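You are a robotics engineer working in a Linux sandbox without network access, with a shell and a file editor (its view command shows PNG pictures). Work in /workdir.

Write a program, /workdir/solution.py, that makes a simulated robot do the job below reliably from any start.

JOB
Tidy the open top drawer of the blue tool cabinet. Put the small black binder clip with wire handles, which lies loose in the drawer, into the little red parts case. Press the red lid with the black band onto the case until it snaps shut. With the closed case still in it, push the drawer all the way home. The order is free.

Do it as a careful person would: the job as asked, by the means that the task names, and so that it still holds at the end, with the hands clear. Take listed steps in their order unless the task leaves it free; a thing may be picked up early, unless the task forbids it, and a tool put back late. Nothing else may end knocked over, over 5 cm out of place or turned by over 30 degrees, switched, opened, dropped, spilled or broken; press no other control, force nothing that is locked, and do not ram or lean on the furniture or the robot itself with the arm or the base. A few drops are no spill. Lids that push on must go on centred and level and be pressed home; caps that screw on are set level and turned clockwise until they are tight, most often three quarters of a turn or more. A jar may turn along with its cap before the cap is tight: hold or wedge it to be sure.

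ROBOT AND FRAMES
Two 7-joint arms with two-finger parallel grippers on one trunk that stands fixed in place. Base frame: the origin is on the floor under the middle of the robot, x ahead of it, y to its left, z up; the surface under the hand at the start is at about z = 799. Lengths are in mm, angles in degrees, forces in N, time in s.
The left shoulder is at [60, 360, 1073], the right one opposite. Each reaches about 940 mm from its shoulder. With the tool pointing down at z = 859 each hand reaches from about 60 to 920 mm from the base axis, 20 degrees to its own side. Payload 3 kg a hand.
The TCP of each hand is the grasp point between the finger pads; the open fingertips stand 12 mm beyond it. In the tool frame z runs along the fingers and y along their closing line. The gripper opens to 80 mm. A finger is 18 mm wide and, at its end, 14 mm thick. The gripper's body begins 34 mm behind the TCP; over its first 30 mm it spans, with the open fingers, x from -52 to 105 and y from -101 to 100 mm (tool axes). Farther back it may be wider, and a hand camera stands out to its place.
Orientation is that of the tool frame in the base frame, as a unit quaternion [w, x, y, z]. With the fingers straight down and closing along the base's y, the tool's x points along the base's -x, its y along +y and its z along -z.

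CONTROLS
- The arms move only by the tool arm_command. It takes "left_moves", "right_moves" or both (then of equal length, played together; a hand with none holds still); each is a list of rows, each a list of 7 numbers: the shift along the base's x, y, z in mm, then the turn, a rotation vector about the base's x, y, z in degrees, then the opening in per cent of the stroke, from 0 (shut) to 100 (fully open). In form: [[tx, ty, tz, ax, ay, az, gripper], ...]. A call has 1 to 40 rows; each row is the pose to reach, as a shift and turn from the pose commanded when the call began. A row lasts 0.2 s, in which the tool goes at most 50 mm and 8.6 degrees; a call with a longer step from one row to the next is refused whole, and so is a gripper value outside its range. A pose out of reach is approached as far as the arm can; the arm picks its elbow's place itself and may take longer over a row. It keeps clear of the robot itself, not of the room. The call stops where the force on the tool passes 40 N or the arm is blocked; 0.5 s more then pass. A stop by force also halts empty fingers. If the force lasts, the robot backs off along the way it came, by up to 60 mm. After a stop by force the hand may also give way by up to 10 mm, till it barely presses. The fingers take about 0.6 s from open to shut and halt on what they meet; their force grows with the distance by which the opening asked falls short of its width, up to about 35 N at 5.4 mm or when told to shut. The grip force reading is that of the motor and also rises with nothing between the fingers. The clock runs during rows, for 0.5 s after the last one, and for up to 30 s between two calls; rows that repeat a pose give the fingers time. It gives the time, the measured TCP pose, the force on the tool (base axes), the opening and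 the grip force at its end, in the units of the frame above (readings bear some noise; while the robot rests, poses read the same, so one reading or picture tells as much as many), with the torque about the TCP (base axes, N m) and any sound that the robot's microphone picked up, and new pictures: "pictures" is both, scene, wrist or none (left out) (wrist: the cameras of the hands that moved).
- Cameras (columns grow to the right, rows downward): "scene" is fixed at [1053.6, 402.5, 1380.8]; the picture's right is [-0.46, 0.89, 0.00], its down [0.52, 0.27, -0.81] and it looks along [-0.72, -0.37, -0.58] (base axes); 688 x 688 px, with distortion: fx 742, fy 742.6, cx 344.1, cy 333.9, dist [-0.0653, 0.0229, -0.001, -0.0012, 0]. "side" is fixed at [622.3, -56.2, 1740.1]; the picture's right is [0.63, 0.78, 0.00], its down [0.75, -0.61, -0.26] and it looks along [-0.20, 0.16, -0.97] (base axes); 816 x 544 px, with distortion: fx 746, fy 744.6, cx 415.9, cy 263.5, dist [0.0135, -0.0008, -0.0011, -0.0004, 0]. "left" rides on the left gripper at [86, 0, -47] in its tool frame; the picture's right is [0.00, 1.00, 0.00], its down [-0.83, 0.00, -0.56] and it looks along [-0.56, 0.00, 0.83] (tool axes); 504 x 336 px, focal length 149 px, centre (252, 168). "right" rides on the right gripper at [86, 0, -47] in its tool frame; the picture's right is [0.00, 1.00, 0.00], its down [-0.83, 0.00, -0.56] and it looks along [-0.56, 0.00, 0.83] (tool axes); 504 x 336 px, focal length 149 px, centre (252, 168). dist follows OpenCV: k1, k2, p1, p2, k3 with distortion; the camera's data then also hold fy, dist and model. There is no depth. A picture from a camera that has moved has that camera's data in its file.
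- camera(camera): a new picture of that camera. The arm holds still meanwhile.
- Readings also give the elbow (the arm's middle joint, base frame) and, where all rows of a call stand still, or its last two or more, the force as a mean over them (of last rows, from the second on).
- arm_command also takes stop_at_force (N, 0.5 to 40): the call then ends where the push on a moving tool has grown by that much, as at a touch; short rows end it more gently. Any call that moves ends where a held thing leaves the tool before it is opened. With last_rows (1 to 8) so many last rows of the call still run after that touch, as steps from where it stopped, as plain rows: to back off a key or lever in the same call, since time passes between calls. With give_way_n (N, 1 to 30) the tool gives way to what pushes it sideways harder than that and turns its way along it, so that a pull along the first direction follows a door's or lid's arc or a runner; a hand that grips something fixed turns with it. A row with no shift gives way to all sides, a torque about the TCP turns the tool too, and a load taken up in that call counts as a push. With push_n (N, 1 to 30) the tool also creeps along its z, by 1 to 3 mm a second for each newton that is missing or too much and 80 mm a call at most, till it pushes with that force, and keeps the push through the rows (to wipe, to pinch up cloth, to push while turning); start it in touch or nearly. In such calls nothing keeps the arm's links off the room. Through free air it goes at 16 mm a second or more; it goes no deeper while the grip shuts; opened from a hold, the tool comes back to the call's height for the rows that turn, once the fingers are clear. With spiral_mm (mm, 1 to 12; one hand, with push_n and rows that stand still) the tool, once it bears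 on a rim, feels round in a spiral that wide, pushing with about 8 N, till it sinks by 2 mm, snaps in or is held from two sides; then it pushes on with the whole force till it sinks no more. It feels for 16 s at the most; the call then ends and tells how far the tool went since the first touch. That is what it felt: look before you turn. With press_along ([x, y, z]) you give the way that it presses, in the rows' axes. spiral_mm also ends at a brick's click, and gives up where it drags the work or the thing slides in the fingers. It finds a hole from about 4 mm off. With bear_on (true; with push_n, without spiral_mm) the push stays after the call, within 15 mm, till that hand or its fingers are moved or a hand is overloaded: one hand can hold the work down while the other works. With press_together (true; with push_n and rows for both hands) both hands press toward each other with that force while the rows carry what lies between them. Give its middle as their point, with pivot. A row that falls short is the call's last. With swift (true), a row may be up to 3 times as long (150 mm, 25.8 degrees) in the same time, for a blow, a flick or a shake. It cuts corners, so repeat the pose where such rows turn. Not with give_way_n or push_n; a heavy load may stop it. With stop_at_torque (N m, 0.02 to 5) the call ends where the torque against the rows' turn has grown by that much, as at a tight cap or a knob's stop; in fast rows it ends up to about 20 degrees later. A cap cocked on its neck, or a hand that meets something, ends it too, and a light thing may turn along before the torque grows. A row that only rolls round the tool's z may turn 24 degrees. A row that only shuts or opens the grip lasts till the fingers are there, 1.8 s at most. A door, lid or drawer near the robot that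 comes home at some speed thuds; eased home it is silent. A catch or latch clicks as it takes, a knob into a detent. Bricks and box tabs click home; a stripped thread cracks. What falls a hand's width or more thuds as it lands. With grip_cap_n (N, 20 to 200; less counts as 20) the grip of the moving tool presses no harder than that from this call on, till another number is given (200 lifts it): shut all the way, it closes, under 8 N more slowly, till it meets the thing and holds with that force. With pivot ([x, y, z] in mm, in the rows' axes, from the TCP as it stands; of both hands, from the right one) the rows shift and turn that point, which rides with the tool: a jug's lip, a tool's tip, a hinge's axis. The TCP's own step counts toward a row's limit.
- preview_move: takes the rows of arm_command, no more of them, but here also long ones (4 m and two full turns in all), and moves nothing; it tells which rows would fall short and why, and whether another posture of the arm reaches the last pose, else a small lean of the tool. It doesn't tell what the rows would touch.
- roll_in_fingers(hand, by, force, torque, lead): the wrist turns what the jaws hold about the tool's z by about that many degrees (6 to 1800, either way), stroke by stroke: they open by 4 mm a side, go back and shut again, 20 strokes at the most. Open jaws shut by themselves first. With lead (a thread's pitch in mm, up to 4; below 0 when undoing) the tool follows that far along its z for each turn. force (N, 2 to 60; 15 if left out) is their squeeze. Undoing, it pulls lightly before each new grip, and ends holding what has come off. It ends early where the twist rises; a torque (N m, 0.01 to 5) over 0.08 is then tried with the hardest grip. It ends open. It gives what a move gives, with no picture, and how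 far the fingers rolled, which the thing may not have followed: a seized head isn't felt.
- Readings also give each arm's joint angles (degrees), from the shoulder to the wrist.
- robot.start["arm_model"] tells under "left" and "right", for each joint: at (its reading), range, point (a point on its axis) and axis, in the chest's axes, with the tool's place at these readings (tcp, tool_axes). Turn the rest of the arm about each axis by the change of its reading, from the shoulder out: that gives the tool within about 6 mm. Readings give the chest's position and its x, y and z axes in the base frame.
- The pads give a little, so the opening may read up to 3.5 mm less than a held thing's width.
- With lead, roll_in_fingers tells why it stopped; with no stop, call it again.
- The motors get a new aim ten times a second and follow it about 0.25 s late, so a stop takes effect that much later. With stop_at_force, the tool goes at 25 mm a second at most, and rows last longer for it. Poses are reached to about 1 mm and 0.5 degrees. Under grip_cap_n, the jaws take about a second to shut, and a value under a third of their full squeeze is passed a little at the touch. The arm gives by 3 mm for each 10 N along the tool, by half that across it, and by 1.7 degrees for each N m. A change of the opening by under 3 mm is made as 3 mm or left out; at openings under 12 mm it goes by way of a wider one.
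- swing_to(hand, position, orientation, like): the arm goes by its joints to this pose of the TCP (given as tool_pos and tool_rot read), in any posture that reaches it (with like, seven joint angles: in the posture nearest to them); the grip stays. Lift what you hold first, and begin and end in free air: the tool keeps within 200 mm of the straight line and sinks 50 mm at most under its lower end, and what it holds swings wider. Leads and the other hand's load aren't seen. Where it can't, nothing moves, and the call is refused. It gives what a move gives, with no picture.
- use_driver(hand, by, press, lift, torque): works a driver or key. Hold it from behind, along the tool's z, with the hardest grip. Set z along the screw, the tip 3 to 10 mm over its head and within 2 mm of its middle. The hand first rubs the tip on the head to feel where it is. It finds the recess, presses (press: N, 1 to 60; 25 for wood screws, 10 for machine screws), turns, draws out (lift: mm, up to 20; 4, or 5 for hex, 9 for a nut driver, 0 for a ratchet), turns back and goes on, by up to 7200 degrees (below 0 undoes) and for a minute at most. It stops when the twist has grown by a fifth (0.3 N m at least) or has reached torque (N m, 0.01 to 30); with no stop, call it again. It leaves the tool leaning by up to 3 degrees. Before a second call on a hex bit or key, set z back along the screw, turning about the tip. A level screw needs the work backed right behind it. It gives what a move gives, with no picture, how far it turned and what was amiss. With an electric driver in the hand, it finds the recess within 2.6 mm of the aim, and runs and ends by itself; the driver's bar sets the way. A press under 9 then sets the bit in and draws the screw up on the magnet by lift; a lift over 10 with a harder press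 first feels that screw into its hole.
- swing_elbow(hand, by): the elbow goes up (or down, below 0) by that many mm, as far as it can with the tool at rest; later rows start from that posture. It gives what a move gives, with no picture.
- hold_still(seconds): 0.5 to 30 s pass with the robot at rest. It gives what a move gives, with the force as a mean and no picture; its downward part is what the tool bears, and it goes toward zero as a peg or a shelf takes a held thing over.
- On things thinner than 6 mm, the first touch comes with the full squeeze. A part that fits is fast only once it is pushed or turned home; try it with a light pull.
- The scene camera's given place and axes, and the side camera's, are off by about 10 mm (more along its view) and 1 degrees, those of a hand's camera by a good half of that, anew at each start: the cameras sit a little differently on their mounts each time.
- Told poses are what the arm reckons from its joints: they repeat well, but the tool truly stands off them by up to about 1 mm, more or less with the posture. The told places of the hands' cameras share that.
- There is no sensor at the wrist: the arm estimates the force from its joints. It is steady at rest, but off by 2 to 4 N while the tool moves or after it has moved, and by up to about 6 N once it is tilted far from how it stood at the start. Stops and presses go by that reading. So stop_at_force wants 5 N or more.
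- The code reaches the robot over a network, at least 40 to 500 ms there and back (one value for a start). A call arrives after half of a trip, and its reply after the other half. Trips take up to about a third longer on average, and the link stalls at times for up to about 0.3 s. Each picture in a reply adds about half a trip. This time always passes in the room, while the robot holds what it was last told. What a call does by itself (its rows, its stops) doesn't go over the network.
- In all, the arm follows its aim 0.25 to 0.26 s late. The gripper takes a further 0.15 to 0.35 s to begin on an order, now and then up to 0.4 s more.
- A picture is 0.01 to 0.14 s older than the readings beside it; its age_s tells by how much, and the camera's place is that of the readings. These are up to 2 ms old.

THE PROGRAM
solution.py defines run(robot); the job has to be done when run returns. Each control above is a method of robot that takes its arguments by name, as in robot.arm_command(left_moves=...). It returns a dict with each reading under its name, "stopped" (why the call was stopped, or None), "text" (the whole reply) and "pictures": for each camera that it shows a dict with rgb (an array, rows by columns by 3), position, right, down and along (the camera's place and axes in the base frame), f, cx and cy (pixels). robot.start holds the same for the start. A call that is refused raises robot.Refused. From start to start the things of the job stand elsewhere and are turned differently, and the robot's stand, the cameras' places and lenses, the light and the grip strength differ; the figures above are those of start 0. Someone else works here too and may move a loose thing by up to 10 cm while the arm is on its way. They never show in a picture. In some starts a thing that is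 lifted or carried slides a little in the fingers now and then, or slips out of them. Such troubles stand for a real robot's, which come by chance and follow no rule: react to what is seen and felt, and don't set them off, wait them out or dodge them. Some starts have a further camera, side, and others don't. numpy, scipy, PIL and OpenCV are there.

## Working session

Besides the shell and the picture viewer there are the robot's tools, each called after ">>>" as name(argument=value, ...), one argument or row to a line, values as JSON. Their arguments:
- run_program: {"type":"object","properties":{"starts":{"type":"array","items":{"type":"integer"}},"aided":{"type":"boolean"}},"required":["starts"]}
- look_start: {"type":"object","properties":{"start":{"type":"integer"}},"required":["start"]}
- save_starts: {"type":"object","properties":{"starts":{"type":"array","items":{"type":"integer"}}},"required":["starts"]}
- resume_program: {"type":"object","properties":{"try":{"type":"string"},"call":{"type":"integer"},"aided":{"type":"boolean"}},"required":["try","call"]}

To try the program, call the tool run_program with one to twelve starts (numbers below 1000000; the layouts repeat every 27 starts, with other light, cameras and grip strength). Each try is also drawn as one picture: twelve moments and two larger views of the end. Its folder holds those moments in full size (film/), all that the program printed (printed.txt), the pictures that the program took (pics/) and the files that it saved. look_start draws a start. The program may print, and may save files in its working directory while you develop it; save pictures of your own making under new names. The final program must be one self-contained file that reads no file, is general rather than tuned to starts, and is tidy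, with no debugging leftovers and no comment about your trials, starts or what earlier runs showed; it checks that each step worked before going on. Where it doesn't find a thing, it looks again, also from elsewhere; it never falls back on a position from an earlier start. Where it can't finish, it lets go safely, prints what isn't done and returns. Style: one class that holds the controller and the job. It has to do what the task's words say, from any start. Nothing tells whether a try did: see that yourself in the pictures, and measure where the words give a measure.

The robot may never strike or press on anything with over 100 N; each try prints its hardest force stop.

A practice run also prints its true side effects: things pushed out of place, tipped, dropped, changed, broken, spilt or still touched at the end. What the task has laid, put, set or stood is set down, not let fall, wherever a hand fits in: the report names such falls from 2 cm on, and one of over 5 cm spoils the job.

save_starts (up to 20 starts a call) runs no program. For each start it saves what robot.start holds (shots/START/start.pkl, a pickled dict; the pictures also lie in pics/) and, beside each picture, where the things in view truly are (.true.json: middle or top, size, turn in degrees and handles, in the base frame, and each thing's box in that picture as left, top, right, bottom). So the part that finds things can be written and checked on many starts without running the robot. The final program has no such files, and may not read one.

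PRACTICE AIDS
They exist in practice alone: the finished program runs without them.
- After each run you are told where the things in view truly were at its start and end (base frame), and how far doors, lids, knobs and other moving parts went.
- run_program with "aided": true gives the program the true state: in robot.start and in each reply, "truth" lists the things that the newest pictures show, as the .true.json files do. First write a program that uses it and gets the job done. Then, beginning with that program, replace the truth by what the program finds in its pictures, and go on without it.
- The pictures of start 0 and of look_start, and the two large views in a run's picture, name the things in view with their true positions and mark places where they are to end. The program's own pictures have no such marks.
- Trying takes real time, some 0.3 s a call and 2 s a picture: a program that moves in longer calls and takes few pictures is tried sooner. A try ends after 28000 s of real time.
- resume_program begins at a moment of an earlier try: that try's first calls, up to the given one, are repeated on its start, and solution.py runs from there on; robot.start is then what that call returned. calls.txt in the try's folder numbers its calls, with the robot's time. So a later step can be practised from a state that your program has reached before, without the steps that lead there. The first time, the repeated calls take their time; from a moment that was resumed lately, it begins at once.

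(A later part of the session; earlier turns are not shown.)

```bash
cd /workdir && cat dev/part_2_pictures.py dev/part_2_see.py
```

```text
    # ------------------------------------------------------------------ pictures

    def block(self, frame, low, high):
        """An upright box as a block: (origin, axes, low corner, high corner)."""
        return frame[:3], self.turned(np.eye(3), frame[3]).T, np.array(low, float), np.array(high, float)

    def robot_blocks(self):
        """Blocks that cover the arms, the hands and what they hold."""
        blocks = []
        for hand, arm in self.arms.items():
            pose = self.measured(hand)
            fingers = [self.finger_balls(self.gap(hand), side) for side in (-1, 1)]
            parts = [part for balls in fingers for part in (balls[:12], balls[8:])] + self.hand_parts()
            blocks += [(pose[:3], self.tool_axes(pose), (balls[:, :3] - balls[:, 3:]).min(0) - 3,
                        (balls[:, :3] + balls[:, 3:]).max(0) + 3) for balls in parts]
            blocks += [self.block(np.r_[ball[:3], 0], [-ball[3]] * 3, [ball[3]] * 3)
                       for ball in self.arm_balls(hand, self.joints(hand))]
        return blocks

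    def view(self, camera, picture):
        """A picture without lens distortion, with its camera's told data and the robot's parts as they stood."""
        lens = np.array([(picture["f"], 0, picture["cx"] - 0.5),
                         (0, picture.get("fy", picture["f"]), picture["cy"] - 0.5), (0, 0, 1)])
        rgb = cv2.undistort(picture["rgb"].astype(np.float32), lens, np.array(picture.get("dist", np.zeros(5))))
        axes = Rotation.from_matrix(np.transpose([picture[key] for key in ("right", "down", "along")]))
        return SimpleNamespace(camera=camera, rgb=rgb, lens=lens, position=np.array(picture["position"], float),
                               axes=axes, robot=self.robot_blocks())

    def eye(self, view):
        """The camera's position and axes, corrected for how it sits on its mount."""
        shift, turn = self.mounts[view.camera].reshape(2, 3)
        return view.position + view.axes.apply(shift), (view.axes * Rotation.from_rotvec(turn, degrees=True)).as_matrix()

    def project(self, view, points):
        position, axes = self.eye(view)
        rays = (points - position) @ axes @ view.lens.T
        return rays[..., :2] / np.maximum(rays[..., 2:], 1e-3)

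    def pixel_size(self, view, points):
        position, axes = self.eye(view)
        return np.maximum((points - position) @ axes[:, 2], 1) / view.lens[0, 0]

    def top_view(self, view, cells, fine=1):
        """The picture laid onto a level grid, with fine by fine pixels for each cell."""
        position, axes = self.eye(view)
        plane = np.c_[(cells[0, 1] - cells[0, 0]) / fine, (cells[1, 0] - cells[0, 0]) / fine, cells[0, 0] - position]
        return cv2.warpPerspective(view.rgb, view.lens @ axes.T @ plane, (fine * cells.shape[1], fine * len(cells)),
                                   flags=cv2.INTER_LINEAR | cv2.WARP_INVERSE_MAP, borderMode=cv2.BORDER_REPLICATE)

    def visible(self, view, points, blocks):
        """Which points lie in the picture and are hidden neither by the robot nor by these blocks."""
        pixels = self.project(view, points)
        seen = ((pixels > 3) & (pixels < np.array(view.rgb.shape[1::-1]) - 4)).all(-1)
        position = self.eye(view)[0]
        origins, axes, lows, highs = (np.array(column)[:, None] for column in zip(*view.robot, *blocks))
        start, rays = (position - origins) @ axes[:, 0], (points[seen] - position) @ axes[:, 0] + 1e-6
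        first, second = (lows - start) / rays, (highs - start) / rays
        enter, leave = np.minimum(first, second).max(-1), np.maximum(first, second).min(-1)
        seen[seen] = ~((0 < enter) & (enter < leave) & (enter < 0.99)).any(0)
        return seen

    @staticmethod
    def tint(cue, rgb):
        """How well colours answer to a cue, from -1 to 1."""
        red, green, blue = np.moveaxis(rgb, -1, 0)
        if cue == "red":
            return np.clip(((red - np.maximum(green, blue)) / (red + 20) - 0.33) / 0.1, -1, 1)
        if cue == "blue":
            return np.clip(((blue - red) / (blue + 20) - 0.2) / 0.1, -1, 1)
        return np.clip((green - 100) / 30, -1, 1)

    def grid(self, frame, half, pitch):
        """Level points round a frame's origin, along its axes."""
        u, v = (pitch * np.arange(-int(size / pitch), int(size / pitch) + 1) for size in half)
        return self.from_frame(frame, np.stack(np.broadcast_arrays(u[:, None], v, 0), -1))

    def coverage(self, view, cells, blocks):
        """A view's weight at each cell of a grid: nothing where it is hidden, and the more the nearer it is."""
        rows, columns = (np.linspace(0, size - 1, min(size, 12 + size // 8)).round().astype(int) for size in cells.shape[:2])
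        points = cells[np.ix_(rows, columns)]
        nearness = (200 / np.maximum(np.linalg.norm(points - view.position, axis=-1), 150)) ** 1.5
        return cv2.resize(np.float32(nearness * self.visible(view, points, blocks)), cells.shape[1::-1])

    def grain(self, view, cells):
        """How lines cross a grid's cells, as complex numbers of twice their angle, and where red things are not."""
        pitch = np.linalg.norm(cells[0, 1] - cells[0, 0])
        rgb = self.top_view(view, cells, 2)
        grey = cv2.GaussianBlur(16 * np.sqrt(cv2.cvtColor(rgb, cv2.COLOR_RGB2GRAY) + 10), (0, 0), self.P['pre'])
        if self.P['hp']: grey = grey - self.P['hp']*cv2.GaussianBlur(grey, (0, 0), self.P['hs']*2/pitch)
        du, dv = (cv2.Scharr(grey, -1, *order) / (16 * pitch) for order in ((0, 1), (1, 0)))
        uu, uv, vv = (cv2.GaussianBlur(part, (0, 0), self.P['blur'])[::2, ::2] for part in (du * du, du * dv, dv * dv))
        noise = self.P['noise'] / np.clip(self.pixel_size(view, cells), *self.P['px']).astype(np.float32)
        red = cv2.morphologyEx(np.uint8(self.tint("red", rgb[::2, ::2]) > 0.9), cv2.MORPH_OPEN, np.ones((int(5 / pitch),) * 2))
        red = cv2.erode(cv2.dilate(red, np.ones((2 * int(24 / pitch) + 1,) * 2)), np.ones((2 * int(18 / pitch) + 1,) * 2))
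        return (vv - uu - 2j * uv) / (uu + vv + noise ** 2), 1 - red

    P = dict(blur=1.2, noise=2.2, pre=0.8, px=(0.8, 2.5), w0=0.1, hp=1, hs=2, med=1, sur=0, ss=6)

    def layer(self, views, cue, cells, blocks):
        """What the views, taken together, say for a cue at each cell of a level grid."""
        total, weights = np.zeros((2, *cells.shape[:2]), np.float32)
        for view in views:
            weight = self.coverage(view, cells, blocks)
            if not weight.any():
                continue
            if cue in ("line", "upright"):
                evidence, clear = self.grain(view, cells)
                weight *= clear
            else:
                evidence = self.tint(cue, self.top_view(view, cells))
            if cue == "upright":
                steps = np.c_[cells[1, 0] - cells[0, 0], cells[0, 1] - cells[0, 0]]
                rays = cells - self.eye(view)[0]
                u, v = np.moveaxis(rays @ steps / np.linalg.norm(steps[:, 0]), -1, 0)
                evidence = np.float32((evidence * (u - 1j * v) ** 2).real / (u * u + v * v + (rays[..., 2] / 5) ** 2))
            total, weights = total + weight * evidence, weights + weight
        layer = total / (weights + self.P['w0'])
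        if cue == "line" and self.P['med'] and len(cells) > 100:
            layer -= (np.minimum(ndimage.median_filter(layer.real, (1, 41)), 0) + np.maximum(ndimage.median_filter(layer.real, (41, 1)), 0))
        if cue == "line" and self.P['sur']:
            layer -= self.P['sur'] * ndimage.gaussian_filter(layer, self.P['ss'] / np.linalg.norm(cells[0, 1] - cells[0, 0]))
        return layer

    def scan(self, views, template, frame, half, pitch, yaws, blocks=()):
        """Slide and turn a template over a level window. Gives the best score and its place.

        The template's entries are (cue, weight, points). The yaws count from the window's.
        """
        cues, weights, points = zip(*[(cue, weight / len(points), point)
                                      for cue, weight, points in template for point in points])
        points = np.array(points, float)
        reach = int(np.linalg.norm(points[:, :2], axis=1).max() / pitch) + 2
        cells = self.grid(frame, np.add(half, reach * pitch), pitch)
        rows, columns = np.array(cells.shape[:2]) - 2 * reach
        layers = {(cue, z): self.layer(views, cue, cells + (0, 0, z), blocks) for cue, z in set(zip(cues, points[:, 2]))}
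        best = (-np.inf, None)
        self.vol = []
        for yaw in yaws:
            corners = (self.turned(points, yaw)[:, :2] / pitch).round().astype(int) + reach
            spin = {"line": np.exp(-2j * np.radians(yaw))}
            scores = sum(np.real(np.complex64(weight * spin.get(cue, 1)) * layers[cue, z][i:i + rows, j:j + columns])
                         for cue, weight, z, (i, j) in zip(cues, weights, points[:, 2], corners))
            self.vol.append(scores)
            i, j = np.unravel_index(scores.argmax(), scores.shape)
            if scores[i, j] > best[0]:
                best = (scores[i, j], np.r_[cells[i + reach, j + reach], frame[3] + yaw])
        self.cells = cells[reach:-reach, reach:-reach]
        return best

    def clip_template(self, stance, pitch):
        """The lines that the clip shows; those that face upward count most."""
        template = []
        for points, (x, y, z), outward in self.clip_lines(stance):
            weight = len(points) * np.clip(0.6 + 0.6 * outward[2], 0, 1)
            points[:, 2] = np.round(points[:, 2] / (2 * pitch)) * 2 * pitch
            upright = abs(z) > np.hypot(x, y)
            template += [("upright", weight, points) if upright else ("line", weight * np.exp(-2j * np.arctan2(y, x)), points)]
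        total = sum(abs(weight) for _, weight, _ in template)
        return [(cue, weight / total, points) for cue, weight, points in template if weight]

    def spot_drawer(self, views):
        """Find the drawer roughly by its blue front, its bright handle and its dark floor."""
        def row(u, v, z, count):
            return [(u, across, z) for across in np.linspace(-v, v, count)]

        template = [("blue", 0.3, row(-11, 306, 930, 25)), ("blue", -0.1, row(-11, 328, 930, 2) + row(-11, 345, 930, 2)),
                    ("blue", -0.1, row(-32, 280, 930, 15)), ("light", 0.25, row(-28, 282, 930, 15) + row(-45, 282, 930, 15)),
                    ("light", -0.25, row(30, 280, 900, 8) + row(120, 280, 900, 8) + row(210, 280, 900, 8))]
        score, place = self.scan(views, template, np.array([450.0, 0, 0, 0]), (400, 450), 8, range(-90, 91, 3))
        return self.scan(views, template, place, (24, 40), 3, np.arange(-3, 3.1, 0.5))

    def furniture_blocks(self):
        return [self.block(*box) for name, box in self.furniture().items() if name != "floor"]

    def floor_window(self):
        """Frame and half size of the drawer's floor."""
        return (np.r_[self.from_frame(self.drawer, (self.DEPTH / 2, 0, self.FLOOR)), self.drawer[3]],
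                (self.DEPTH / 2, self.HALF_WIDTH))

    def specks(self, view):
        """Where the view shows small round light marks on the drawer's floor."""
        cells = self.grid(*self.floor_window(), 1.0)
        pale = cv2.GaussianBlur(self.top_view(view, cells)[..., 1:].mean(-1), (0, 0), 0.8)
        ground = cv2.morphologyEx(pale, cv2.MORPH_OPEN, np.ones((21, 21)))
        light = pale - ground
        labels, _ = ndimage.label(light > np.maximum(0.4 * ndimage.maximum_filter(light, 13), 12))
        found = []
        for label, part in enumerate(ndimage.find_objects(labels), 1):
            inside = labels[part] == label
            points, weights = cells[part][inside], light[part][inside]
            if 9 <= len(points) <= 260 and weights.max() > 28:
                narrow, wide = np.linalg.eigvalsh(np.cov(points[:, :2].T))
                if wide < 2.2 * narrow and len(points) > 11.5 * np.sqrt(narrow * wide):
                    found.append(np.average(points, 0, weights - 0.9 * weights.min()))
        found = np.reshape(found, (-1, 3))
        rims = found[:, None] + self.turned((6, 0, 0), np.arange(0, 360, 90))
        return found[self.visible(view, rims, self.furniture_blocks()).all(1)]

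    @staticmethod
    def agreeing_shift(points, marks, allowed, tolerance):
        """The allowed shift that brings most of the points onto marks, and how many those are."""
        shifts = marks[None] - points[:, None]
        choices = np.vstack([np.zeros(3), shifts[allowed(shifts)]])
        if not shifts.size:
            return choices[0], 0
        misses = np.linalg.norm(shifts - choices[:, None, None], axis=-1).min(-1)
        best = (np.maximum(1 - (misses / tolerance) ** 2, 0).sum(1) - np.linalg.norm(choices, axis=1) / 100).argmax()
        return choices[best], int((misses[best] < tolerance).sum())

    def calibrate(self, views):
        """Work out how the cameras sit on their mounts from the marks that several views share."""
        views = sorted(views, key=lambda view: view.camera not in self.HANDS)
        for tolerance in (7.0, 3.0):
            pooled, sightings = np.zeros((0, 3)), []
            for view in views:
                points = self.specks(view)
                limit = 50 if view.camera not in self.HANDS else 22
                shift, _ = self.agreeing_shift(points, pooled, lambda shifts: np.linalg.norm(shifts, axis=-1) < limit,
                                               tolerance)
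                pooled = np.vstack([pooled, points + shift])
                sightings += [(view, pixel) for pixel in self.project(view, points)]
            if len(pooled) < 2:
                return
            labels = fclusterdata(pooled, tolerance, "distance", method="average")
            shared = [label for label in set(labels) if (labels == label).sum() > 1]
            marks = np.reshape([pooled[labels == label].mean(0) for label in shared], (-1, 3))
            seen = []
            for view in views:
                own = [(shared.index(label), pixel) for label, (source, pixel) in zip(labels, sightings)
                       if source is view and label in shared]
                seen += [(view, *map(np.array, zip(*own)))] if own else []
            spread = np.ravel([self.MOUNT_SPREAD[camera in self.HANDS] for camera in self.CAMERAS])

            def misfit(values):
                self.mounts = dict(zip(self.CAMERAS, values[:24].reshape(4, 6)))
                self.marks = np.c_[values[24:].reshape(-1, 2), marks[:, 2]]
                errors = [(self.project(view, self.marks[which]) - pixels).ravel() / 0.35 for view, which, pixels in seen]
                return np.concatenate([np.arcsinh(error) for error in errors] + [values[:24] / spread])

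            start = np.r_[np.ravel(list(self.mounts.values())), marks[:, :2].ravel()]
            r=misfit(least_squares(misfit, start, x_scale="jac", max_nfev=40).x)
            self.dbg=(len(shared),sum(len(w) for _,w,_ in seen),np.median(abs(r[:-24])).round(2),(abs(r[:-24])>2).sum())

    def silhouette(self, view, block, radius):
        """Points on the outline of a block with rounded edges, with their ways along and out of it."""
        origin, axes, low, high = block
        eye = (self.eye(view)[0] - origin) @ axes
        ends, facing = np.array([low, high]), np.array([eye < low, eye > high])
        rows = []
        for along, first, second in product(range(3), (0, 1), (0, 1)):
            a, b = (along + 1) % 3, (along + 2) % 3
            length = high[along] - low[along] - 2 * radius - 4
            if facing[first, a] != facing[second, b] and length > 0:
                way, out, middle = np.eye(3)[along], np.zeros(3), (low + high) / 2
                out[[a, b]], middle[[a, b]] = (2 * first - 1, 2 * second - 1), (ends[first, a], ends[second, b])
                normal = np.cross(way, middle - eye)
                normal *= np.sign(normal @ out) / np.linalg.norm(normal)
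                rows += [(middle + radius * (normal - out) + share * length * way, way, normal)
                         for share in np.linspace(-0.5, 0.5, int(np.clip(length / 5, 2, 24)))]
        return np.reshape(rows, (-1, 3, 3)).transpose(1, 0, 2)

    def trace(self, view, part, reach, blocks):
        """Where the outline of a coloured part truly runs in the view, within reach of where it should.

        Gives points in the part's frame, the pixels found for them and the outward ways in the picture.
        """
        block, radius, mix = part
        points, ways, normals = self.silhouette(view, block, radius)
        origin, axes = block[:2]
        places = points @ axes.T + origin
        seen = self.visible(view, places + 0.5 * normals @ axes.T, blocks)
        if not seen.any():
            return points[seen], np.zeros((0, 2)), np.zeros((0, 2))
        points, places, ways, normals = points[seen], places[seen], ways[seen] @ axes.T, normals[seen] @ axes.T
        pixels = self.project(view, places)
        outward = (self.project(view, places + ways) - pixels)[:, ::-1] * (1, -1)
        outward *= (np.sign(((self.project(view, places + normals) - pixels) * outward).sum(1))
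                    / np.linalg.norm(outward, axis=1))[:, None]
        limit = np.clip(reach / self.pixel_size(view, places), 2, 30)
        steps = np.arange(-int(limit.max()) - 3, int(limit.max()) + 3.1, 0.25)
        samples = np.float32(pixels[:, None] + steps[:, None] * outward[:, None])
        profile = cv2.remap(view.rgb, samples, None, cv2.INTER_LINEAR, borderMode=cv2.BORDER_REPLICATE) @ mix
        fall = -4 * ndimage.gaussian_filter1d(profile, 3.5, order=1)
        peak = np.where(abs(steps) <= limit[:, None], fall, -np.inf).argmax(1)
        before, top, after = (fall[np.arange(len(peak)), peak + step] for step in (-1, 0, 1))
        good = (top > 4) & (top > before) & (top >= after)
        offset = steps[peak][good] + 0.125 * (before - after)[good] / (before - 2 * top + after)[good]
        return points[good], pixels[good] + offset[:, None] * outward[good], outward[good]

    def fit(self, views, parts_at, start, spread, reaches, blocks=()):
        """The values near start for which the parts' outlines lie best on the edges in the views."""
        values = np.array(start, float)
        for reach in reaches:
            traces = [(view, index, *self.trace(view, part, reach, blocks))
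                      for view in views for index, part in enumerate(parts_at(values))]
            traces = [trace for trace in traces if len(trace[2])]

            def misfit(trial):
                frames = [part[0][:2] for part in parts_at(trial)]
                errors = [((self.project(view, points @ frames[index][1].T + frames[index][0]) - pixels) * outward).sum(1)
                          for view, index, points, pixels, outward in traces]
                return np.concatenate([*errors, (trial - start) / spread])

            result = least_squares(misfit, values, loss="cauchy", f_scale=max(reach / 5, 0.6), x_scale=spread, max_nfev=12, xtol=1e-5, ftol=1e-4)
            values = result.x
        self.dbg=traces,result.fun
        return values

    def fit_drawer(self, views, reaches):
        """Fit the drawer's place to its blue front, its handle and the cabinet's top rail."""
        def parts_at(values):
            drawer = np.r_[values[:2], 0, values[2]]
            cabinet = np.r_[self.from_frame(drawer, (values[3], 0, 0)), values[2]]
            return [(self.block(drawer, *self.DRAWER["panel"]), 0, self.BLUE),
                    (self.block(drawer, *self.DRAWER["handle"]), 0, self.LIGHT),
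                    (self.block(cabinet, *self.CABINET["rail"]), 0, self.BLUE)]

        for reach in reaches:
            values = self.fit(views, parts_at, np.r_[self.drawer[[0, 1, 3]], self.face], (30, 30, 3, 30), [reach],
                              self.furniture_blocks())
            self.drawer, self.face = np.r_[values[:2], 0, values[2]], values[3]

    def red_template(self, name):
        """Where the open case, or the lid with its black band, is red and where it is not."""
        def patch(xs, ys, z):
            return list(product(xs, ys, [z]))

        if name == "case":
            rim = patch(range(-42, 43, 14), (-22, 22), 39) + patch((-42, 42), (-8, 8), 39)
            return [("red", 0.7, rim), ("red", 0.3, patch((-42, 42), (-22, 0, 22), 3))]
        return [("red", 0.5, patch((-42, -21, 21, 42), (-22, 0, 22), 12)), ("red", -0.3, patch((-10, 10), (-20, 0, 20), 12)),
                ("red", -0.2, patch((-56, 56), (-15, 15), 12) + patch((-30, 30), (-36, 36), 12))]

    def red_parts(self, name, origin, axes):
        """The red blocks of the case, or of the lid on either side of its band."""
        (left, front, foot), (right, back, top) = self.outline(name)
        spans = [(left, right)] if name == "case" else [(left, -self.BAND), (self.BAND, right)]
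        return [((origin, axes, np.array([start, front, foot]), np.array([end, back, top])), self.ROUNDING[name], self.RED)
                for start, end in spans]
    # ------------------------------------------------------------------ looking

    def visit(self, hand, v, z, yaw, pitch):
        """Bring a hand's camera as near to a wished view over the drawer as it can come."""
        options = [SimpleNamespace(pose=np.r_[self.from_frame(self.drawer, (self.face / 2 + du, v + dv, z)),
                                              self.drawer[3] + yaw + turn, pitch + nod, 0],
                                   opening=self.STROKE, cost=(abs(du) + abs(dv)) / 4 + abs(turn) / 2 + abs(nod) / 2)
                   for du, dv, turn, nod in product((0, -40), (0, -60, 60, -120, 120), (0, -30, 30, -60, 60), (0, -15))]
        plan = self.best(options, hands=(hand,), tries=12)
        if plan is not None:
            self.approach(plan)
        return plan is not None

    def tour(self, hand):
        side = self.SIDE[hand]
        wishes = ((130, 1010, 0, 20), (200, 930, side * 80, 15), (40, 930, side * 60, 10),
                  (110, 930, -side * 80, 15), (0, 990, -side * 50, 0))
        return [self.look(hand) for v, *rest in wishes if self.visit(hand, side * v, *rest)]
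```

```bash
cd /workdir && cat dev/part_3_job.py
```

```text
    # ------------------------------------------------------------------ ways to take hold

    def tip_pose(self, point, yaw, pitch):
        """Pose whose pads flank the point, with the lowest corner of the fingertips at its height."""
        sin, cos = np.sin(np.radians(pitch)), np.cos(np.radians(pitch))
        back = self.turned((6 * sin, 0, self.TIP * cos + self.FINGER_HALF_WIDTH * abs(sin)), yaw)
        return np.r_[point + back, yaw, pitch, 0]

    @staticmethod
    def lean_cost(pitch):
        return 0.5 * pitch if pitch > 0 else -0.8 * pitch

    def grips(self, name, place):
        """Options for gripping a thing, with the width that the jaws should then read."""
        if name == "clip":
            spots = [((0, self.CLIP_BODY_Y, 3), 90 + skew, 32, 58, abs(skew)) for skew in (0, -15, 15)]
            pitches = (0, 10, 20, 30, -10, -20)
        elif name == "lid":
            spots = [((0, 0, 3), 0, 52, opening, cost) for opening, cost in ((76, 0), (66, 10))]
            pitches = (0, 10, 20, -10)
        else:
            spots = [((x, 0, 22), 0, 50, 70, abs(x) / 3) for x in (0, -25, 25)]
            spots += [((x, 0, 27), 90, 3, 22, 15) for x in (-43.5, 43.5)]
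            spots += [((x, y, 27), 0, 3, 20, 25) for x in (0, -22, 22) for y in (-23.5, 23.5)]
            pitches = (0, 15, 30, 42, -15, -25)
        return [SimpleNamespace(pose=self.tip_pose(self.from_frame(place, spot), place[3] + yaw + flip, pitch),
                                opening=opening, width=width, cost=cost + self.lean_cost(pitch))
                for (spot, yaw, width, opening, cost), flip, pitch in product(spots, (0, 180), pitches)]

    def load_balls(self, name, place, pose):
        """Balls in the tool frame that outline a thing at its place, held with this pose."""
        low, high = self.outline(name)
        points = np.array(list(product(*map(np.linspace, low, high, (5, 4, 2)))))
        return np.c_[(self.from_frame(place, points) - pose[:3]) @ self.tool_axes(pose), np.zeros(len(points))]

    def carried(self, pose, place, to):
        """The pose that takes a thing, held with the given pose, from its place to another."""
        return np.r_[self.from_frame(to, self.into_frame(place, pose[:3])), pose[3] + to[3] - place[3], pose[4:]]

    def deliveries(self, name, grip, place, case):
        """Options for bringing the clip or the lid, held as in grip, to the mouth of the case."""
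        rim = self.SIZE["case"][2]
        if name == "lid":
            poses = [(self.carried(grip.pose, place, case + [0, 0, rim, flip]), 0) for flip in (0, 180)]
        else:
            ahead = np.sign(self.into_frame(grip.pose[:4], place[:3])[0])
            spot = np.array([ahead * self.CLIP_BODY_Y, 0, rim + 2])
            poses = [(self.tip_pose(self.from_frame(case + [0, 0, 0, flip], spot), case[3] + flip,
                                    grip.pose[4] + nod), abs(nod))
                     for flip in (0, 180) for nod in (0, -12, 12)]
        return [SimpleNamespace(pose=pose, opening=grip.width + 12, cost=cost) for pose, cost in poses]

    def plan_delivery(self, name, grip, place):
        return self.best(self.deliveries(name, grip, place, self.things["case"]), touch=("case",),
                         hands=(grip.hand,), load=self.load_balls(name, place, grip.pose), rise=28)

    def plan_grips(self, name, hands=HANDS):
        return self.plans(self.grips(name, self.things[name]), touch=(name, "floor"), hands=hands, rise=65)

    def plan_transfer(self, name):
        """A grip on the clip or the lid from which it can also be brought to the case."""
        place = self.things[name]
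        for grip in islice(self.plan_grips(name), 10):
            if self.plan_delivery(name, grip, place):
                return grip
        return None

    # ------------------------------------------------------------------ handling

    def close_in(self, name, plan):
        """Come down over a thing in two stages, looking at it. Gives the pose for where it lies now."""
        planned = self.things[name]
        self.approach(plan)
        pose = plan.pose
        for share in (1.0, 0.45):
            self.travel(plan.hand, [pose + share * (plan.hover - plan.pose)])
            place = self.confirm(name, plan.hand)
            place[3] = planned[3] + self.wrap(place[3] - planned[3], 360 if name == "clip" else 180)
            pose = self.carried(plan.pose, planned, place)
            room = self.hand_room(pose, plan.opening, (name, "floor"))[0]
            if abs(place - planned).max() > 12 or room < self.MARGIN - 2:
                self.travel(plan.hand, [plan.hover])
                raise RuntimeError(f"the {name} does not lie where it was expected")
        self.set_grip(plan.hand, plan.opening)
        return pose

    def pick_up(self, name, grip, lift):
        """Grip a thing and lift it. Gives the place that it was taken from."""
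        hand = grip.hand
        way = grip.hover - grip.pose
        grip.pose = self.close_in(name, grip)
        self.move(hand, grip.pose, stop_at_force=8)
        self.set_grip(hand, 0)
        if not -4 < self.gap(hand) - grip.width < 3 or self.gap(hand) < 0.7:
            self.set_grip(hand, grip.opening)
            self.move(hand, grip.pose + way, 15)
            raise RuntimeError(f"the {name} was not gripped properly")
        place = self.things.pop(name)
        self.held = (name, grip, place)
        self.arms[hand].load = self.load_balls(name, place, grip.pose)
        self.move(hand, grip.pose + way * lift / way[2], 12)
        self.check_load(name, grip)
        return place

    def check_load(self, name, grip):
        if abs(self.gap(grip.hand) - grip.width) > 4 or self.gap(grip.hand) < 0.7:
            raise RuntimeError(f"the {name} has slipped out of the fingers")

    def let_go(self, hand, opening, way):
        self.set_grip(hand, opening)
        self.arms[hand].load = None
        self.move(hand, self.arms[hand].pose + way, 15)

    def put_back(self, name, grip, place):
        """Set a held thing down where it was taken from."""
        option = SimpleNamespace(pose=grip.pose, opening=grip.width, cost=0)
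        plan = self.best([option], touch=("floor",), hands=(grip.hand,), load=self.arms[grip.hand].load, rise=40)
        if plan is not None:
            self.approach(plan)
            self.slide(grip.hand, plan.pose, stop_at_force=6)
            self.let_go(grip.hand, grip.opening, plan.hover - plan.pose)
            self.things[name] = place

    def bring_to_case(self, name, grip, place):
        """Carry the held thing to just over the case, following the case if it is moved."""
        for _ in range(3):
            planned = self.things["case"]
            plan = self.plan_delivery(name, grip, place)
            if plan is None:
                break
            self.approach(plan)
            self.check_load(name, grip)
            case = self.confirm("case", grip.hand)
            case[3] = planned[3] + self.wrap(case[3] - planned[3], 180)
            if abs(case - planned).max() < 5:
                plan.pose, plan.hover = (self.carried(pose, planned, case) for pose in (plan.pose, plan.hover))
                return plan
        raise RuntimeError(f"the case cannot be reached with the {name} in hand")

    def room_for(self, name, places):
        """For each of a thing's possible places, its distance from the walls and the other things."""
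        low, high = self.outline(name)
        points = np.array(list(product(np.linspace(low[0], high[0], 5), np.linspace(low[1], high[1], 4), [6])))
        points = self.from_frame(np.asarray(places)[:, None], points)
        boxes = [box for key, box in self.obstacles().items() if key not in (name, "floor")]
        return self.room_around(np.dstack([points, np.zeros(points.shape[:2])]), boxes)

    def free_shifts(self, name):
        """Shifts that would take a thing to open floor near the case, the best first."""
        place = self.things[name]
        case_v = self.into_frame(self.drawer, self.things["case"][:3])[1]
        goal = self.from_frame(self.drawer, (self.face / 2, np.clip(case_v, -150, 150), 0))
        now = min(self.room_for(name, [place])[0], 4)

        def demerit(shift):
            rooms = self.room_for(name, [place + np.r_[share * shift, 0] for share in np.linspace(0.1, 1, 10)])
            u, v, _ = self.into_frame(self.drawer, place[:3] + shift)
            cramped = max(abs(u - self.face / 2) - 35, 0) + max(abs(v) - 180, 0) + max(35 - rooms[-1], 0)
            return (cramped + 0.25 * np.linalg.norm((place[:3] + shift - goal)[:2])
                    + 0.2 * np.linalg.norm(shift) + 20 * max(now - rooms.min(), 0))

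        return sorted((self.turned((length, 0, 0), self.drawer[3] + bearing)
                       for length in (40, 70, 100, 130) for bearing in range(0, 360, 20)), key=demerit)

    def pinches(self, place):
        """Options for pinching the clip from any side, by its wires or by its body."""
        points = np.vstack([points for points, *_ in self.clip_lines(self.stance, 2)])
        anchors = np.array([(0, 0, 34), (0, 0, 2)] if self.stance == "standing" else [(0, 17, 1.5), (0, -15, 1.5)])
        options = []
        for anchor, yaw in product(anchors, range(0, 360, 10)):
            local = self.turned(points - anchor, -yaw)
            span = local[abs(local[:, 0]) < 15, 1]
            point = anchor + self.turned((0, (span.min() + span.max()) / 2, 0), yaw)
            options += [SimpleNamespace(pose=self.tip_pose(self.from_frame(place, point), place[3] + yaw, pitch),
                                        opening=min(np.ceil(np.ptp(span) / 10) * 10 + 20, self.STROKE), pinch=True,
                                        cost=0.7 * abs(self.wrap(yaw, 90)) + 0.6 * self.lean_cost(pitch))
                        for pitch in (0, 15, 30, 42, -15, -25)]
        return options

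    def presses(self, name, place):
        """Options for setting the shut fingertips, or one open finger's tip, on top of a thing."""
        if name == "clip":
            spots = [((0, 14, 6), 0), ((0, -12, 11), 12), ((-10, -14, 12), 24), ((10, -14, 12), 24),
                     ((-12, -21, 16), 40), ((12, -21, 16), 40)]
        else:
            spots = [((0, 0, 13), 0), ((0, -16, 13), 10), ((0, 16, 13), 10), ((-30, 0, 11), 20), ((30, 0, 11), 20)]
        options = []
        for (spot, cost), yaw, pitch, side in product(spots, range(0, 360, 15), (0, 15, 30, 45, -15, -25), (0, -1, 1)):
            pose = np.r_[self.from_frame(place, spot), self.drawer[3] + yaw, pitch, 0]
            tip = (-self.FINGER_HALF_WIDTH * np.sign(pitch), side * (self.STROKE + self.FINGER_THICKNESS) / 2, self.TIP)
            pose[:3] -= self.tool_axes(pose) @ tip
            options.append(SimpleNamespace(pose=pose, opening=self.STROKE * abs(side), pinch=False,
                                           cost=60 + cost + 0.6 * self.lean_cost(pitch) + 25 * abs(side)))
        return options

    def draw_out(self, name):
        """Draw the clip or the lid to open floor, pinched or under a fingertip, in a new way each time."""
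        place = self.things[name]
        options = self.pinches(place) if name == "clip" else []
        if name == "lid" or self.stance == "lying":
            options += self.presses(name, place)
        for option in options:
            option.cost += self.chance.uniform(0, 20 * self.draws)
        self.draws += 1
        for shift in self.free_shifts(name)[:16:2]:
            for option in options:
                option.onward = [np.r_[shift, 0, 0, 0]]
            plan = self.best(options, touch=(name, "floor"), rise=65, tries=12)
            if plan is not None:
                break
        else:
            self.shift_case(away_from=place)
            return
        hand, arm = plan.hand, self.arms[plan.hand]
        pose = self.close_in(name, plan)
        if plan.pinch:
            self.slide(hand, pose, stop_at_force=8)
            self.set_grip(hand, 0, grip_cap_n=20)
            self.slide(hand, arm.pose + np.r_[shift + [0, 0, 2], 0, 0, 0], 10)
            self.set_grip(hand, plan.opening, grip_cap_n=200)
        else:
            self.move(hand, self.raised(pose, 12), stop_at_force=8)
            if not self.slide(hand, self.raised(pose, -4), 3, stop_at_force=5):
                self.slide(hand, arm.pose + np.r_[shift + [0, 0, -1.5], 0, 0, 0], 6)
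        self.things.pop(name)
        self.withdraw(hand)
        self.find(name, near=place + np.r_[shift, 0])

    def lay_down(self):
        """Tip over a clip that has come to stand on its spine or on its side."""
        place = self.things["clip"]
        height = 0.7 * self.size["clip"][2]
        options = []
        for heading, yaw, pitch in product((90, -90, 60, -60, 120, -120), range(0, 360, 30), (0, 20, 40, -20)):
            way = self.turned((1, 0, 0), place[3] + heading)
            room = self.room_for("clip", [place + np.r_[45 * way, 0]])[0]
            start = self.tip_pose(place[:3] - 34 * way + [0, 0, height], place[3] + yaw, pitch)
            options.append(SimpleNamespace(pose=start, opening=0, onward=[np.r_[55 * way, 0, 0, 0]],
                                           cost=abs(abs(heading) - 90) + max(50 - room, 0) + self.lean_cost(pitch)))
        plan = self.best(options, touch=("clip",), rise=45)
        if plan is None:
            self.draw_out("clip")
        else:
            self.stroke("clip", plan)

    def stroke(self, name, plan):
        """Lower the fingertips beside or into a thing, move it along with them and find it again."""
        pose, way = self.close_in(name, plan), plan.onward[0]
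        self.move(plan.hand, pose, stop_at_force=8)
        self.slide(plan.hand, pose + way, 6)
        self.slide(plan.hand, self.arms[plan.hand].pose - 7 * way / np.linalg.norm(way))
        place = self.things.pop(name)
        self.withdraw(plan.hand)
        self.find(name, near=place + 0.8 * way[:4])

    def withdraw(self, hand, height=45.0):
        """Lift the hand clear of the things on the floor, by the roomier of two ways."""
        arm = self.arms[hand]
        goals = [self.raised(arm.pose, height), arm.pose - np.r_[height * self.tool_axes(arm.pose)[:, 2], 0, 0, 0]]
        rooms = self.hand_room(goals, arm.opening, boxes=self.furniture())
        self.move(hand, goals[int(rooms[0] < min(rooms[1], self.MARGIN))], 15)

    def roomy_places(self, away_from):
        """Places for the case at which the lid can be put on, those nearest to its home first."""
        home = self.home_of_case()
        places = np.array([home + np.r_[self.turned((du, dv, 0), self.drawer[3]), turn] for du, dv, turn in product(
            range(-168, 169, 12), range(-240, 241, 12), (0, -10, 10, -20, 20))])
        u, v, _ = self.into_frame(self.drawer, places[:, :3]).T
        cost = np.linalg.norm(places[:, :2] - home[:2], axis=1) + 1.2 * abs(places[:, 3] - home[3])
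        inside = (abs(u - self.face / 2) < 105) & (abs(v) < 230)
        if away_from is not None:
            now = np.linalg.norm((self.things["case"] - away_from)[:2])
            inside &= np.linalg.norm((places - away_from)[:, :2], axis=1) > now + 60
        places = places[inside][np.argsort(cost[inside])]
        places = places[self.room_for("case", places) > 24]
        grips = [grip for hand in self.HANDS for grip in islice(self.plan_grips("lid", (hand,)), 2)]
        tried = []
        for place in places:
            if len(tried) < 25 and all(abs(place - other).max() > 18 for other in tried):
                hands = self.hands_with_room(place)
                tried += [place] if hands else []
                with self.supposing("case", place):
                    fits = any(self.plan_delivery("lid", grip, self.things["lid"]) for grip in grips if grip.hand in hands)
                if fits:
                    yield place

    def hands_with_room(self, case):
        """The hands that would have ample room and reach over the case at this place."""
        top = self.from_frame(case, (0, 0, self.SIZE["case"][2] + 3))
        poses = np.array([self.tip_pose(top, case[3] + flip, pitch) for flip in (0, 180) for pitch in (0, 10)])
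        roomy = poses[self.hand_room(poses, 66, boxes=self.furniture()) > 12]
        return [hand for hand in self.HANDS if any(self.aimed(hand, pose)[1] < 20 for pose in roomy)]

    def shift_case(self, away_from=None):
        """Set the case down where the lid can be put on; if it cannot be gripped, hook it out first."""
        start = self.things["case"]
        grips = list(islice(self.plan_grips("case"), 5))
        places = list(islice(self.roomy_places(away_from), 5 if grips else 0))
        for place in places:
            place[3] = start[3] + self.wrap(place[3] - start[3], 180)
        grip = next((grip for place in places for grip in grips if self.plan_set_down(grip, start, place)), None)
        if grip is None:
            self.hook_case()
            return
        start = self.pick_up("case", grip, 22)
        for place in places:
            plan = self.plan_set_down(grip, start, place)
            if plan is not None:
                self.approach(plan)
                self.check_load("case", grip)
                self.slide(grip.hand, plan.pose, stop_at_force=6)
                self.let_go(grip.hand, grip.opening, (plan.hover - plan.pose) * 2)
                self.find("case", near=place)
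                return
        raise RuntimeError("there is no way to set the case down")

    def hook_case(self):
        """Draw the case toward open floor with the shut fingertips inside it."""
        case = self.things["case"]
        for shift in self.free_shifts("case")[:16:2]:
            way = np.r_[shift * (min(np.linalg.norm(shift), 50) + 18) / np.linalg.norm(shift), 0, 0, 0]
            options = [SimpleNamespace(pose=self.tip_pose(self.from_frame(case, (x, 0, 26)), self.drawer[3] + yaw, pitch),
                                       opening=0, onward=[way], cost=abs(x) + self.lean_cost(pitch))
                       for x, yaw, pitch in product((0, -20, 20), range(0, 360, 15), (0, 15, 30, -15))]
            plan = self.best(options, touch=("case",), rise=45, tries=12)
            if plan is not None:
                self.stroke("case", plan)
                return
        raise RuntimeError("there is no way to move the case to a place with more room")

    def home_of_case(self):
        return np.r_[self.from_frame(self.drawer, self.case_home[:3]), self.drawer[3] + self.case_home[3]]

    def return_case(self):
        """Push the shut case back toward where it stood at first, square on one of its sides."""
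        case, home = self.things["case"], self.home_of_case()
        gap = home[:3] - self.turned((self.JOLT, 0, 0), self.drawer[3]) - case[:3]
        twist = self.wrap(home[3] - case[3], 180)
        self.done["case"] = bool(np.linalg.norm(gap) < 35 and abs(twist) < 24)
        if self.done["case"]:
            return
        options = []
        for quarter, share in product(range(4), (1.0, 0.75, 0.5)):
            heading = case[3] + np.clip(twist, -25, 25) + 90 * quarter
            ahead, aside, _ = self.turned(gap, -heading)
            ahead = max(share * ahead - 4, 10)
            shift = self.turned((ahead, np.clip(aside, -0.25 * ahead, 0.25 * ahead), 0), heading)
            if self.room_for("case", [case + np.r_[shift, twist]])[0] < 4 or gap @ shift < -200:
                continue
            corners = np.array(list(product((-45, 45), (-25, 25), [0])))
            behind = self.turned(corners, case[3] - heading)[:, 0].min() - 28
            way = np.r_[shift + self.turned((14, 0, 0), heading), 0, 0, 0]
            pushers = [(0, 0, 14)] + [(0, offset, 36) for offset in (0, -14, 14)] * (quarter % 2)
            pushers += [(skew, 0, 0) for skew in (-20, 20, -40, 40, -60, 60)]
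            for (skew, offset, opening), (flip, pitch) in product(pushers, ((0, -15), (0, -24), (180, 15), (180, 28), (180, 40))):
                pose = self.tip_pose(case[:3] + self.turned((behind, offset, 4), heading), heading + skew + flip, pitch)
                cost = 2 * np.linalg.norm(gap - shift) + abs(pitch) / 3 + abs(skew) + abs(offset) - opening / 3
                options.append(SimpleNamespace(pose=pose, opening=opening, onward=[way], cost=cost))
        plan = self.best(options, touch=("case", "floor"), rise=62)
        if plan is None:
            raise RuntimeError("the case cannot be pushed back to its place")
        self.stroke("case", plan)

    def plan_set_down(self, grip, start, place):
        option = SimpleNamespace(pose=self.carried(grip.pose, start, place), opening=grip.opening, cost=0)
        with self.supposing("case", None):
            return self.best([option], touch=("floor",), hands=(grip.hand,),
                             load=self.load_balls("case", start, grip.pose), rise=22)

    @contextmanager
    def supposing(self, name, place):
        """Plan for a while as if a thing stood at another place, or were away."""
        things = self.things
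        self.things = {key: value for key, value in (things | {name: place}).items() if value is not None}
        try:
            yield
        finally:
            self.things = things

    # ------------------------------------------------------------------ the job

    def prepare_case(self):
        """See to it that the lid can be taken and brought to the case. Gives that grip, if it can."""
        grip = self.plan_transfer("lid")
        if grip is None:
            if next(self.plan_grips("lid"), None) is None:
                self.draw_out("lid")
            else:
                self.shift_case()
        return grip

    def stow_clip(self):
        if self.prepare_case() is None:
            return
        if self.stance != "lying":
            self.lay_down()
            return
        grip = self.plan_transfer("clip")
        if grip is None:
            self.draw_out("clip")
            return
        place = self.pick_up("clip", grip, 65)
        plan = self.bring_to_case("clip", grip, place)
        self.move(grip.hand, plan.hover, 15)
        self.slide(grip.hand, plan.pose, stop_at_force=6)
        if self.measured(grip.hand)[2] - plan.pose[2] > 5:
            self.move(grip.hand, plan.hover, 15)
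            raise RuntimeError("the clip does not go into the case")
        self.let_go(grip.hand, plan.opening, (plan.hover - plan.pose) * 1.5)
        self.done["clip"] = self.clip_is_stowed()

    def fit_lid(self):
        grip = self.prepare_case()
        if grip is None:
            return
        hand = grip.hand
        place = self.pick_up("lid", grip, 65)
        for nudge in ((0, 0), (0, 0), (2, 0), (-2, 0), (0, 2), (0, -2)):
            plan = self.bring_to_case("lid", grip, place)
            seat = self.seat_pose(plan, grip, place) + np.r_[self.turned((*nudge, 0), plan.pose[3]), 0, 0, 0]
            if self.press_on(hand, seat):
                self.let_go(hand, plan.opening, (plan.hover - plan.pose) * 1.5)
                self.size["case"] = (*self.SIZE["lid"][:2], self.SIZE["case"][2] + self.SIZE["lid"][2])
                self.done["lid"] = self.lid_is_on()
                return
            self.move(hand, plan.hover, 10)
        raise RuntimeError("the lid does not snap on")

    def press_on(self, hand, seat):
        """Lower the lid onto its seat and press harder step by step. Tells whether it snapped."""
        arm = self.arms[hand]
        near = self.raised(seat, 5)
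        self.move(hand, near, stop_at_force=8)
        self.slide(hand, arm.pose + near - self.measured(hand))
        self.sounds.clear()
        self.slide(hand, self.raised(arm.pose, -14), 2, stop_at_force=5)
        touch = self.measured(hand)
        for _ in range(10):
            drift = np.r_[(self.measured(hand) - touch)[:2], 0, 0, 0, 0]
            pressing = self.slide(hand, self.raised(arm.pose - drift, -3), 1.5, rest=2)
            print("   press", self.reading[hand + "_contact_force"], self.measured(hand) - touch, self.sounds)
            if self.heard("snap") or not pressing:
                break
        self.slide(hand, self.raised(self.measured(hand), 0.5), 5)
        return self.heard("snap")

    def shut_drawer(self):
        """Push the drawer home by its handle, the hand leaning back from the oven."""
        front = self.DRAWER["handle"][0][0]
        travel = self.face - self.DRAWER["panel"][0][0]
        cabinet = {name: box for name, box in self.furniture().items() if name in self.CABINET}
        options = [SimpleNamespace(pose=np.r_[self.from_frame(self.drawer, (front - 32, v, 921)),
                                              self.drawer[3] + yaw, pitch, 0],
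                                   opening=0, cost=abs(v) / 10 + abs(pitch + 22) + abs(self.wrap(yaw, 180)))
                   for v in (0, -80, 80, -160, 160) for yaw, sign in ((0, -1), (-180, 1))
                   for pitch in (sign * 22, sign * 15, sign * 32)]
        stroke = np.r_[self.turned((1, 0, 0), self.drawer[3]), 0, 0, 0]
        for plan in self.plans(options, rise=50):
            path = self.between([plan.pose, plan.pose + stroke * (travel + 22)])
            track = self.follow(plan.hand, self.joints(plan.hand),
                                np.vstack([self.between([self.arms[plan.hand].pose, *plan.stops, plan.pose]), path]))
            if (track is not None and self.hand_room(path, 0, boxes=cabinet).min() > self.MARGIN
                    and self.arm_room(plan.hand, track[-len(path):], cabinet).min() > self.ARM_MARGIN):
                break
        else:
            raise RuntimeError("no hand can push the drawer home")
        hand = plan.hand
        self.approach(plan)
        self.move(hand, plan.pose, 15)
        lead = (self.finger_balls(0, 1)[:, :3] @ self.tool_axes(plan.pose).T @ stroke[:3]).max() + 2
        home = plan.pose + stroke * (travel + 32 - lead)
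        self.sounds.clear()
        self.slide(hand, plan.pose + stroke * 40, 5)
        self.slide(hand, home - stroke * 45, 12)
        self.slide(hand, home - stroke * 8, 4)
        self.slide(hand, home + stroke * 5, 2, stop_at_force=10)
        short = (home - self.measured(hand)) @ stroke
        print("   shut", short, self.sounds)
        self.move(hand, self.arms[hand].pose - stroke * 60, 15)
        self.drawer[:3] += stroke[:3] * (travel - max(short, 0))
        self.face -= travel - max(short, 0)
        self.things.clear()
        self.done["drawer"] = bool(short < 4)

    def recover(self):
        """After a setback: put down what is held, draw the hands back and forget what may have moved."""
        for hand, arm in self.arms.items():
            if arm.load is not None and self.gap(hand) > 0.7:
                self.put_back(*self.held)
            arm.load = None
        for name in ("case", "lid", "clip"):
            self.find(name)

    def run(self):
        self.survey()
        case = self.things["case"]
        self.case_home = np.r_[self.into_frame(self.drawer, case[:3]), case[3] - self.drawer[3]]
        for _ in range(24):
            try:
                if not self.done["clip"]:
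                    self.stow_clip()
                elif not self.done["lid"]:
                    self.fit_lid()
                elif not self.done["case"]:
                    self.return_case()
                elif not self.done["drawer"]:
                    self.shut_drawer()
            except RuntimeError as setback:
                print("setback:", setback)
                self.recover()
        print(self.done)


def run(robot):
    DrawerTidier(robot).run()
```

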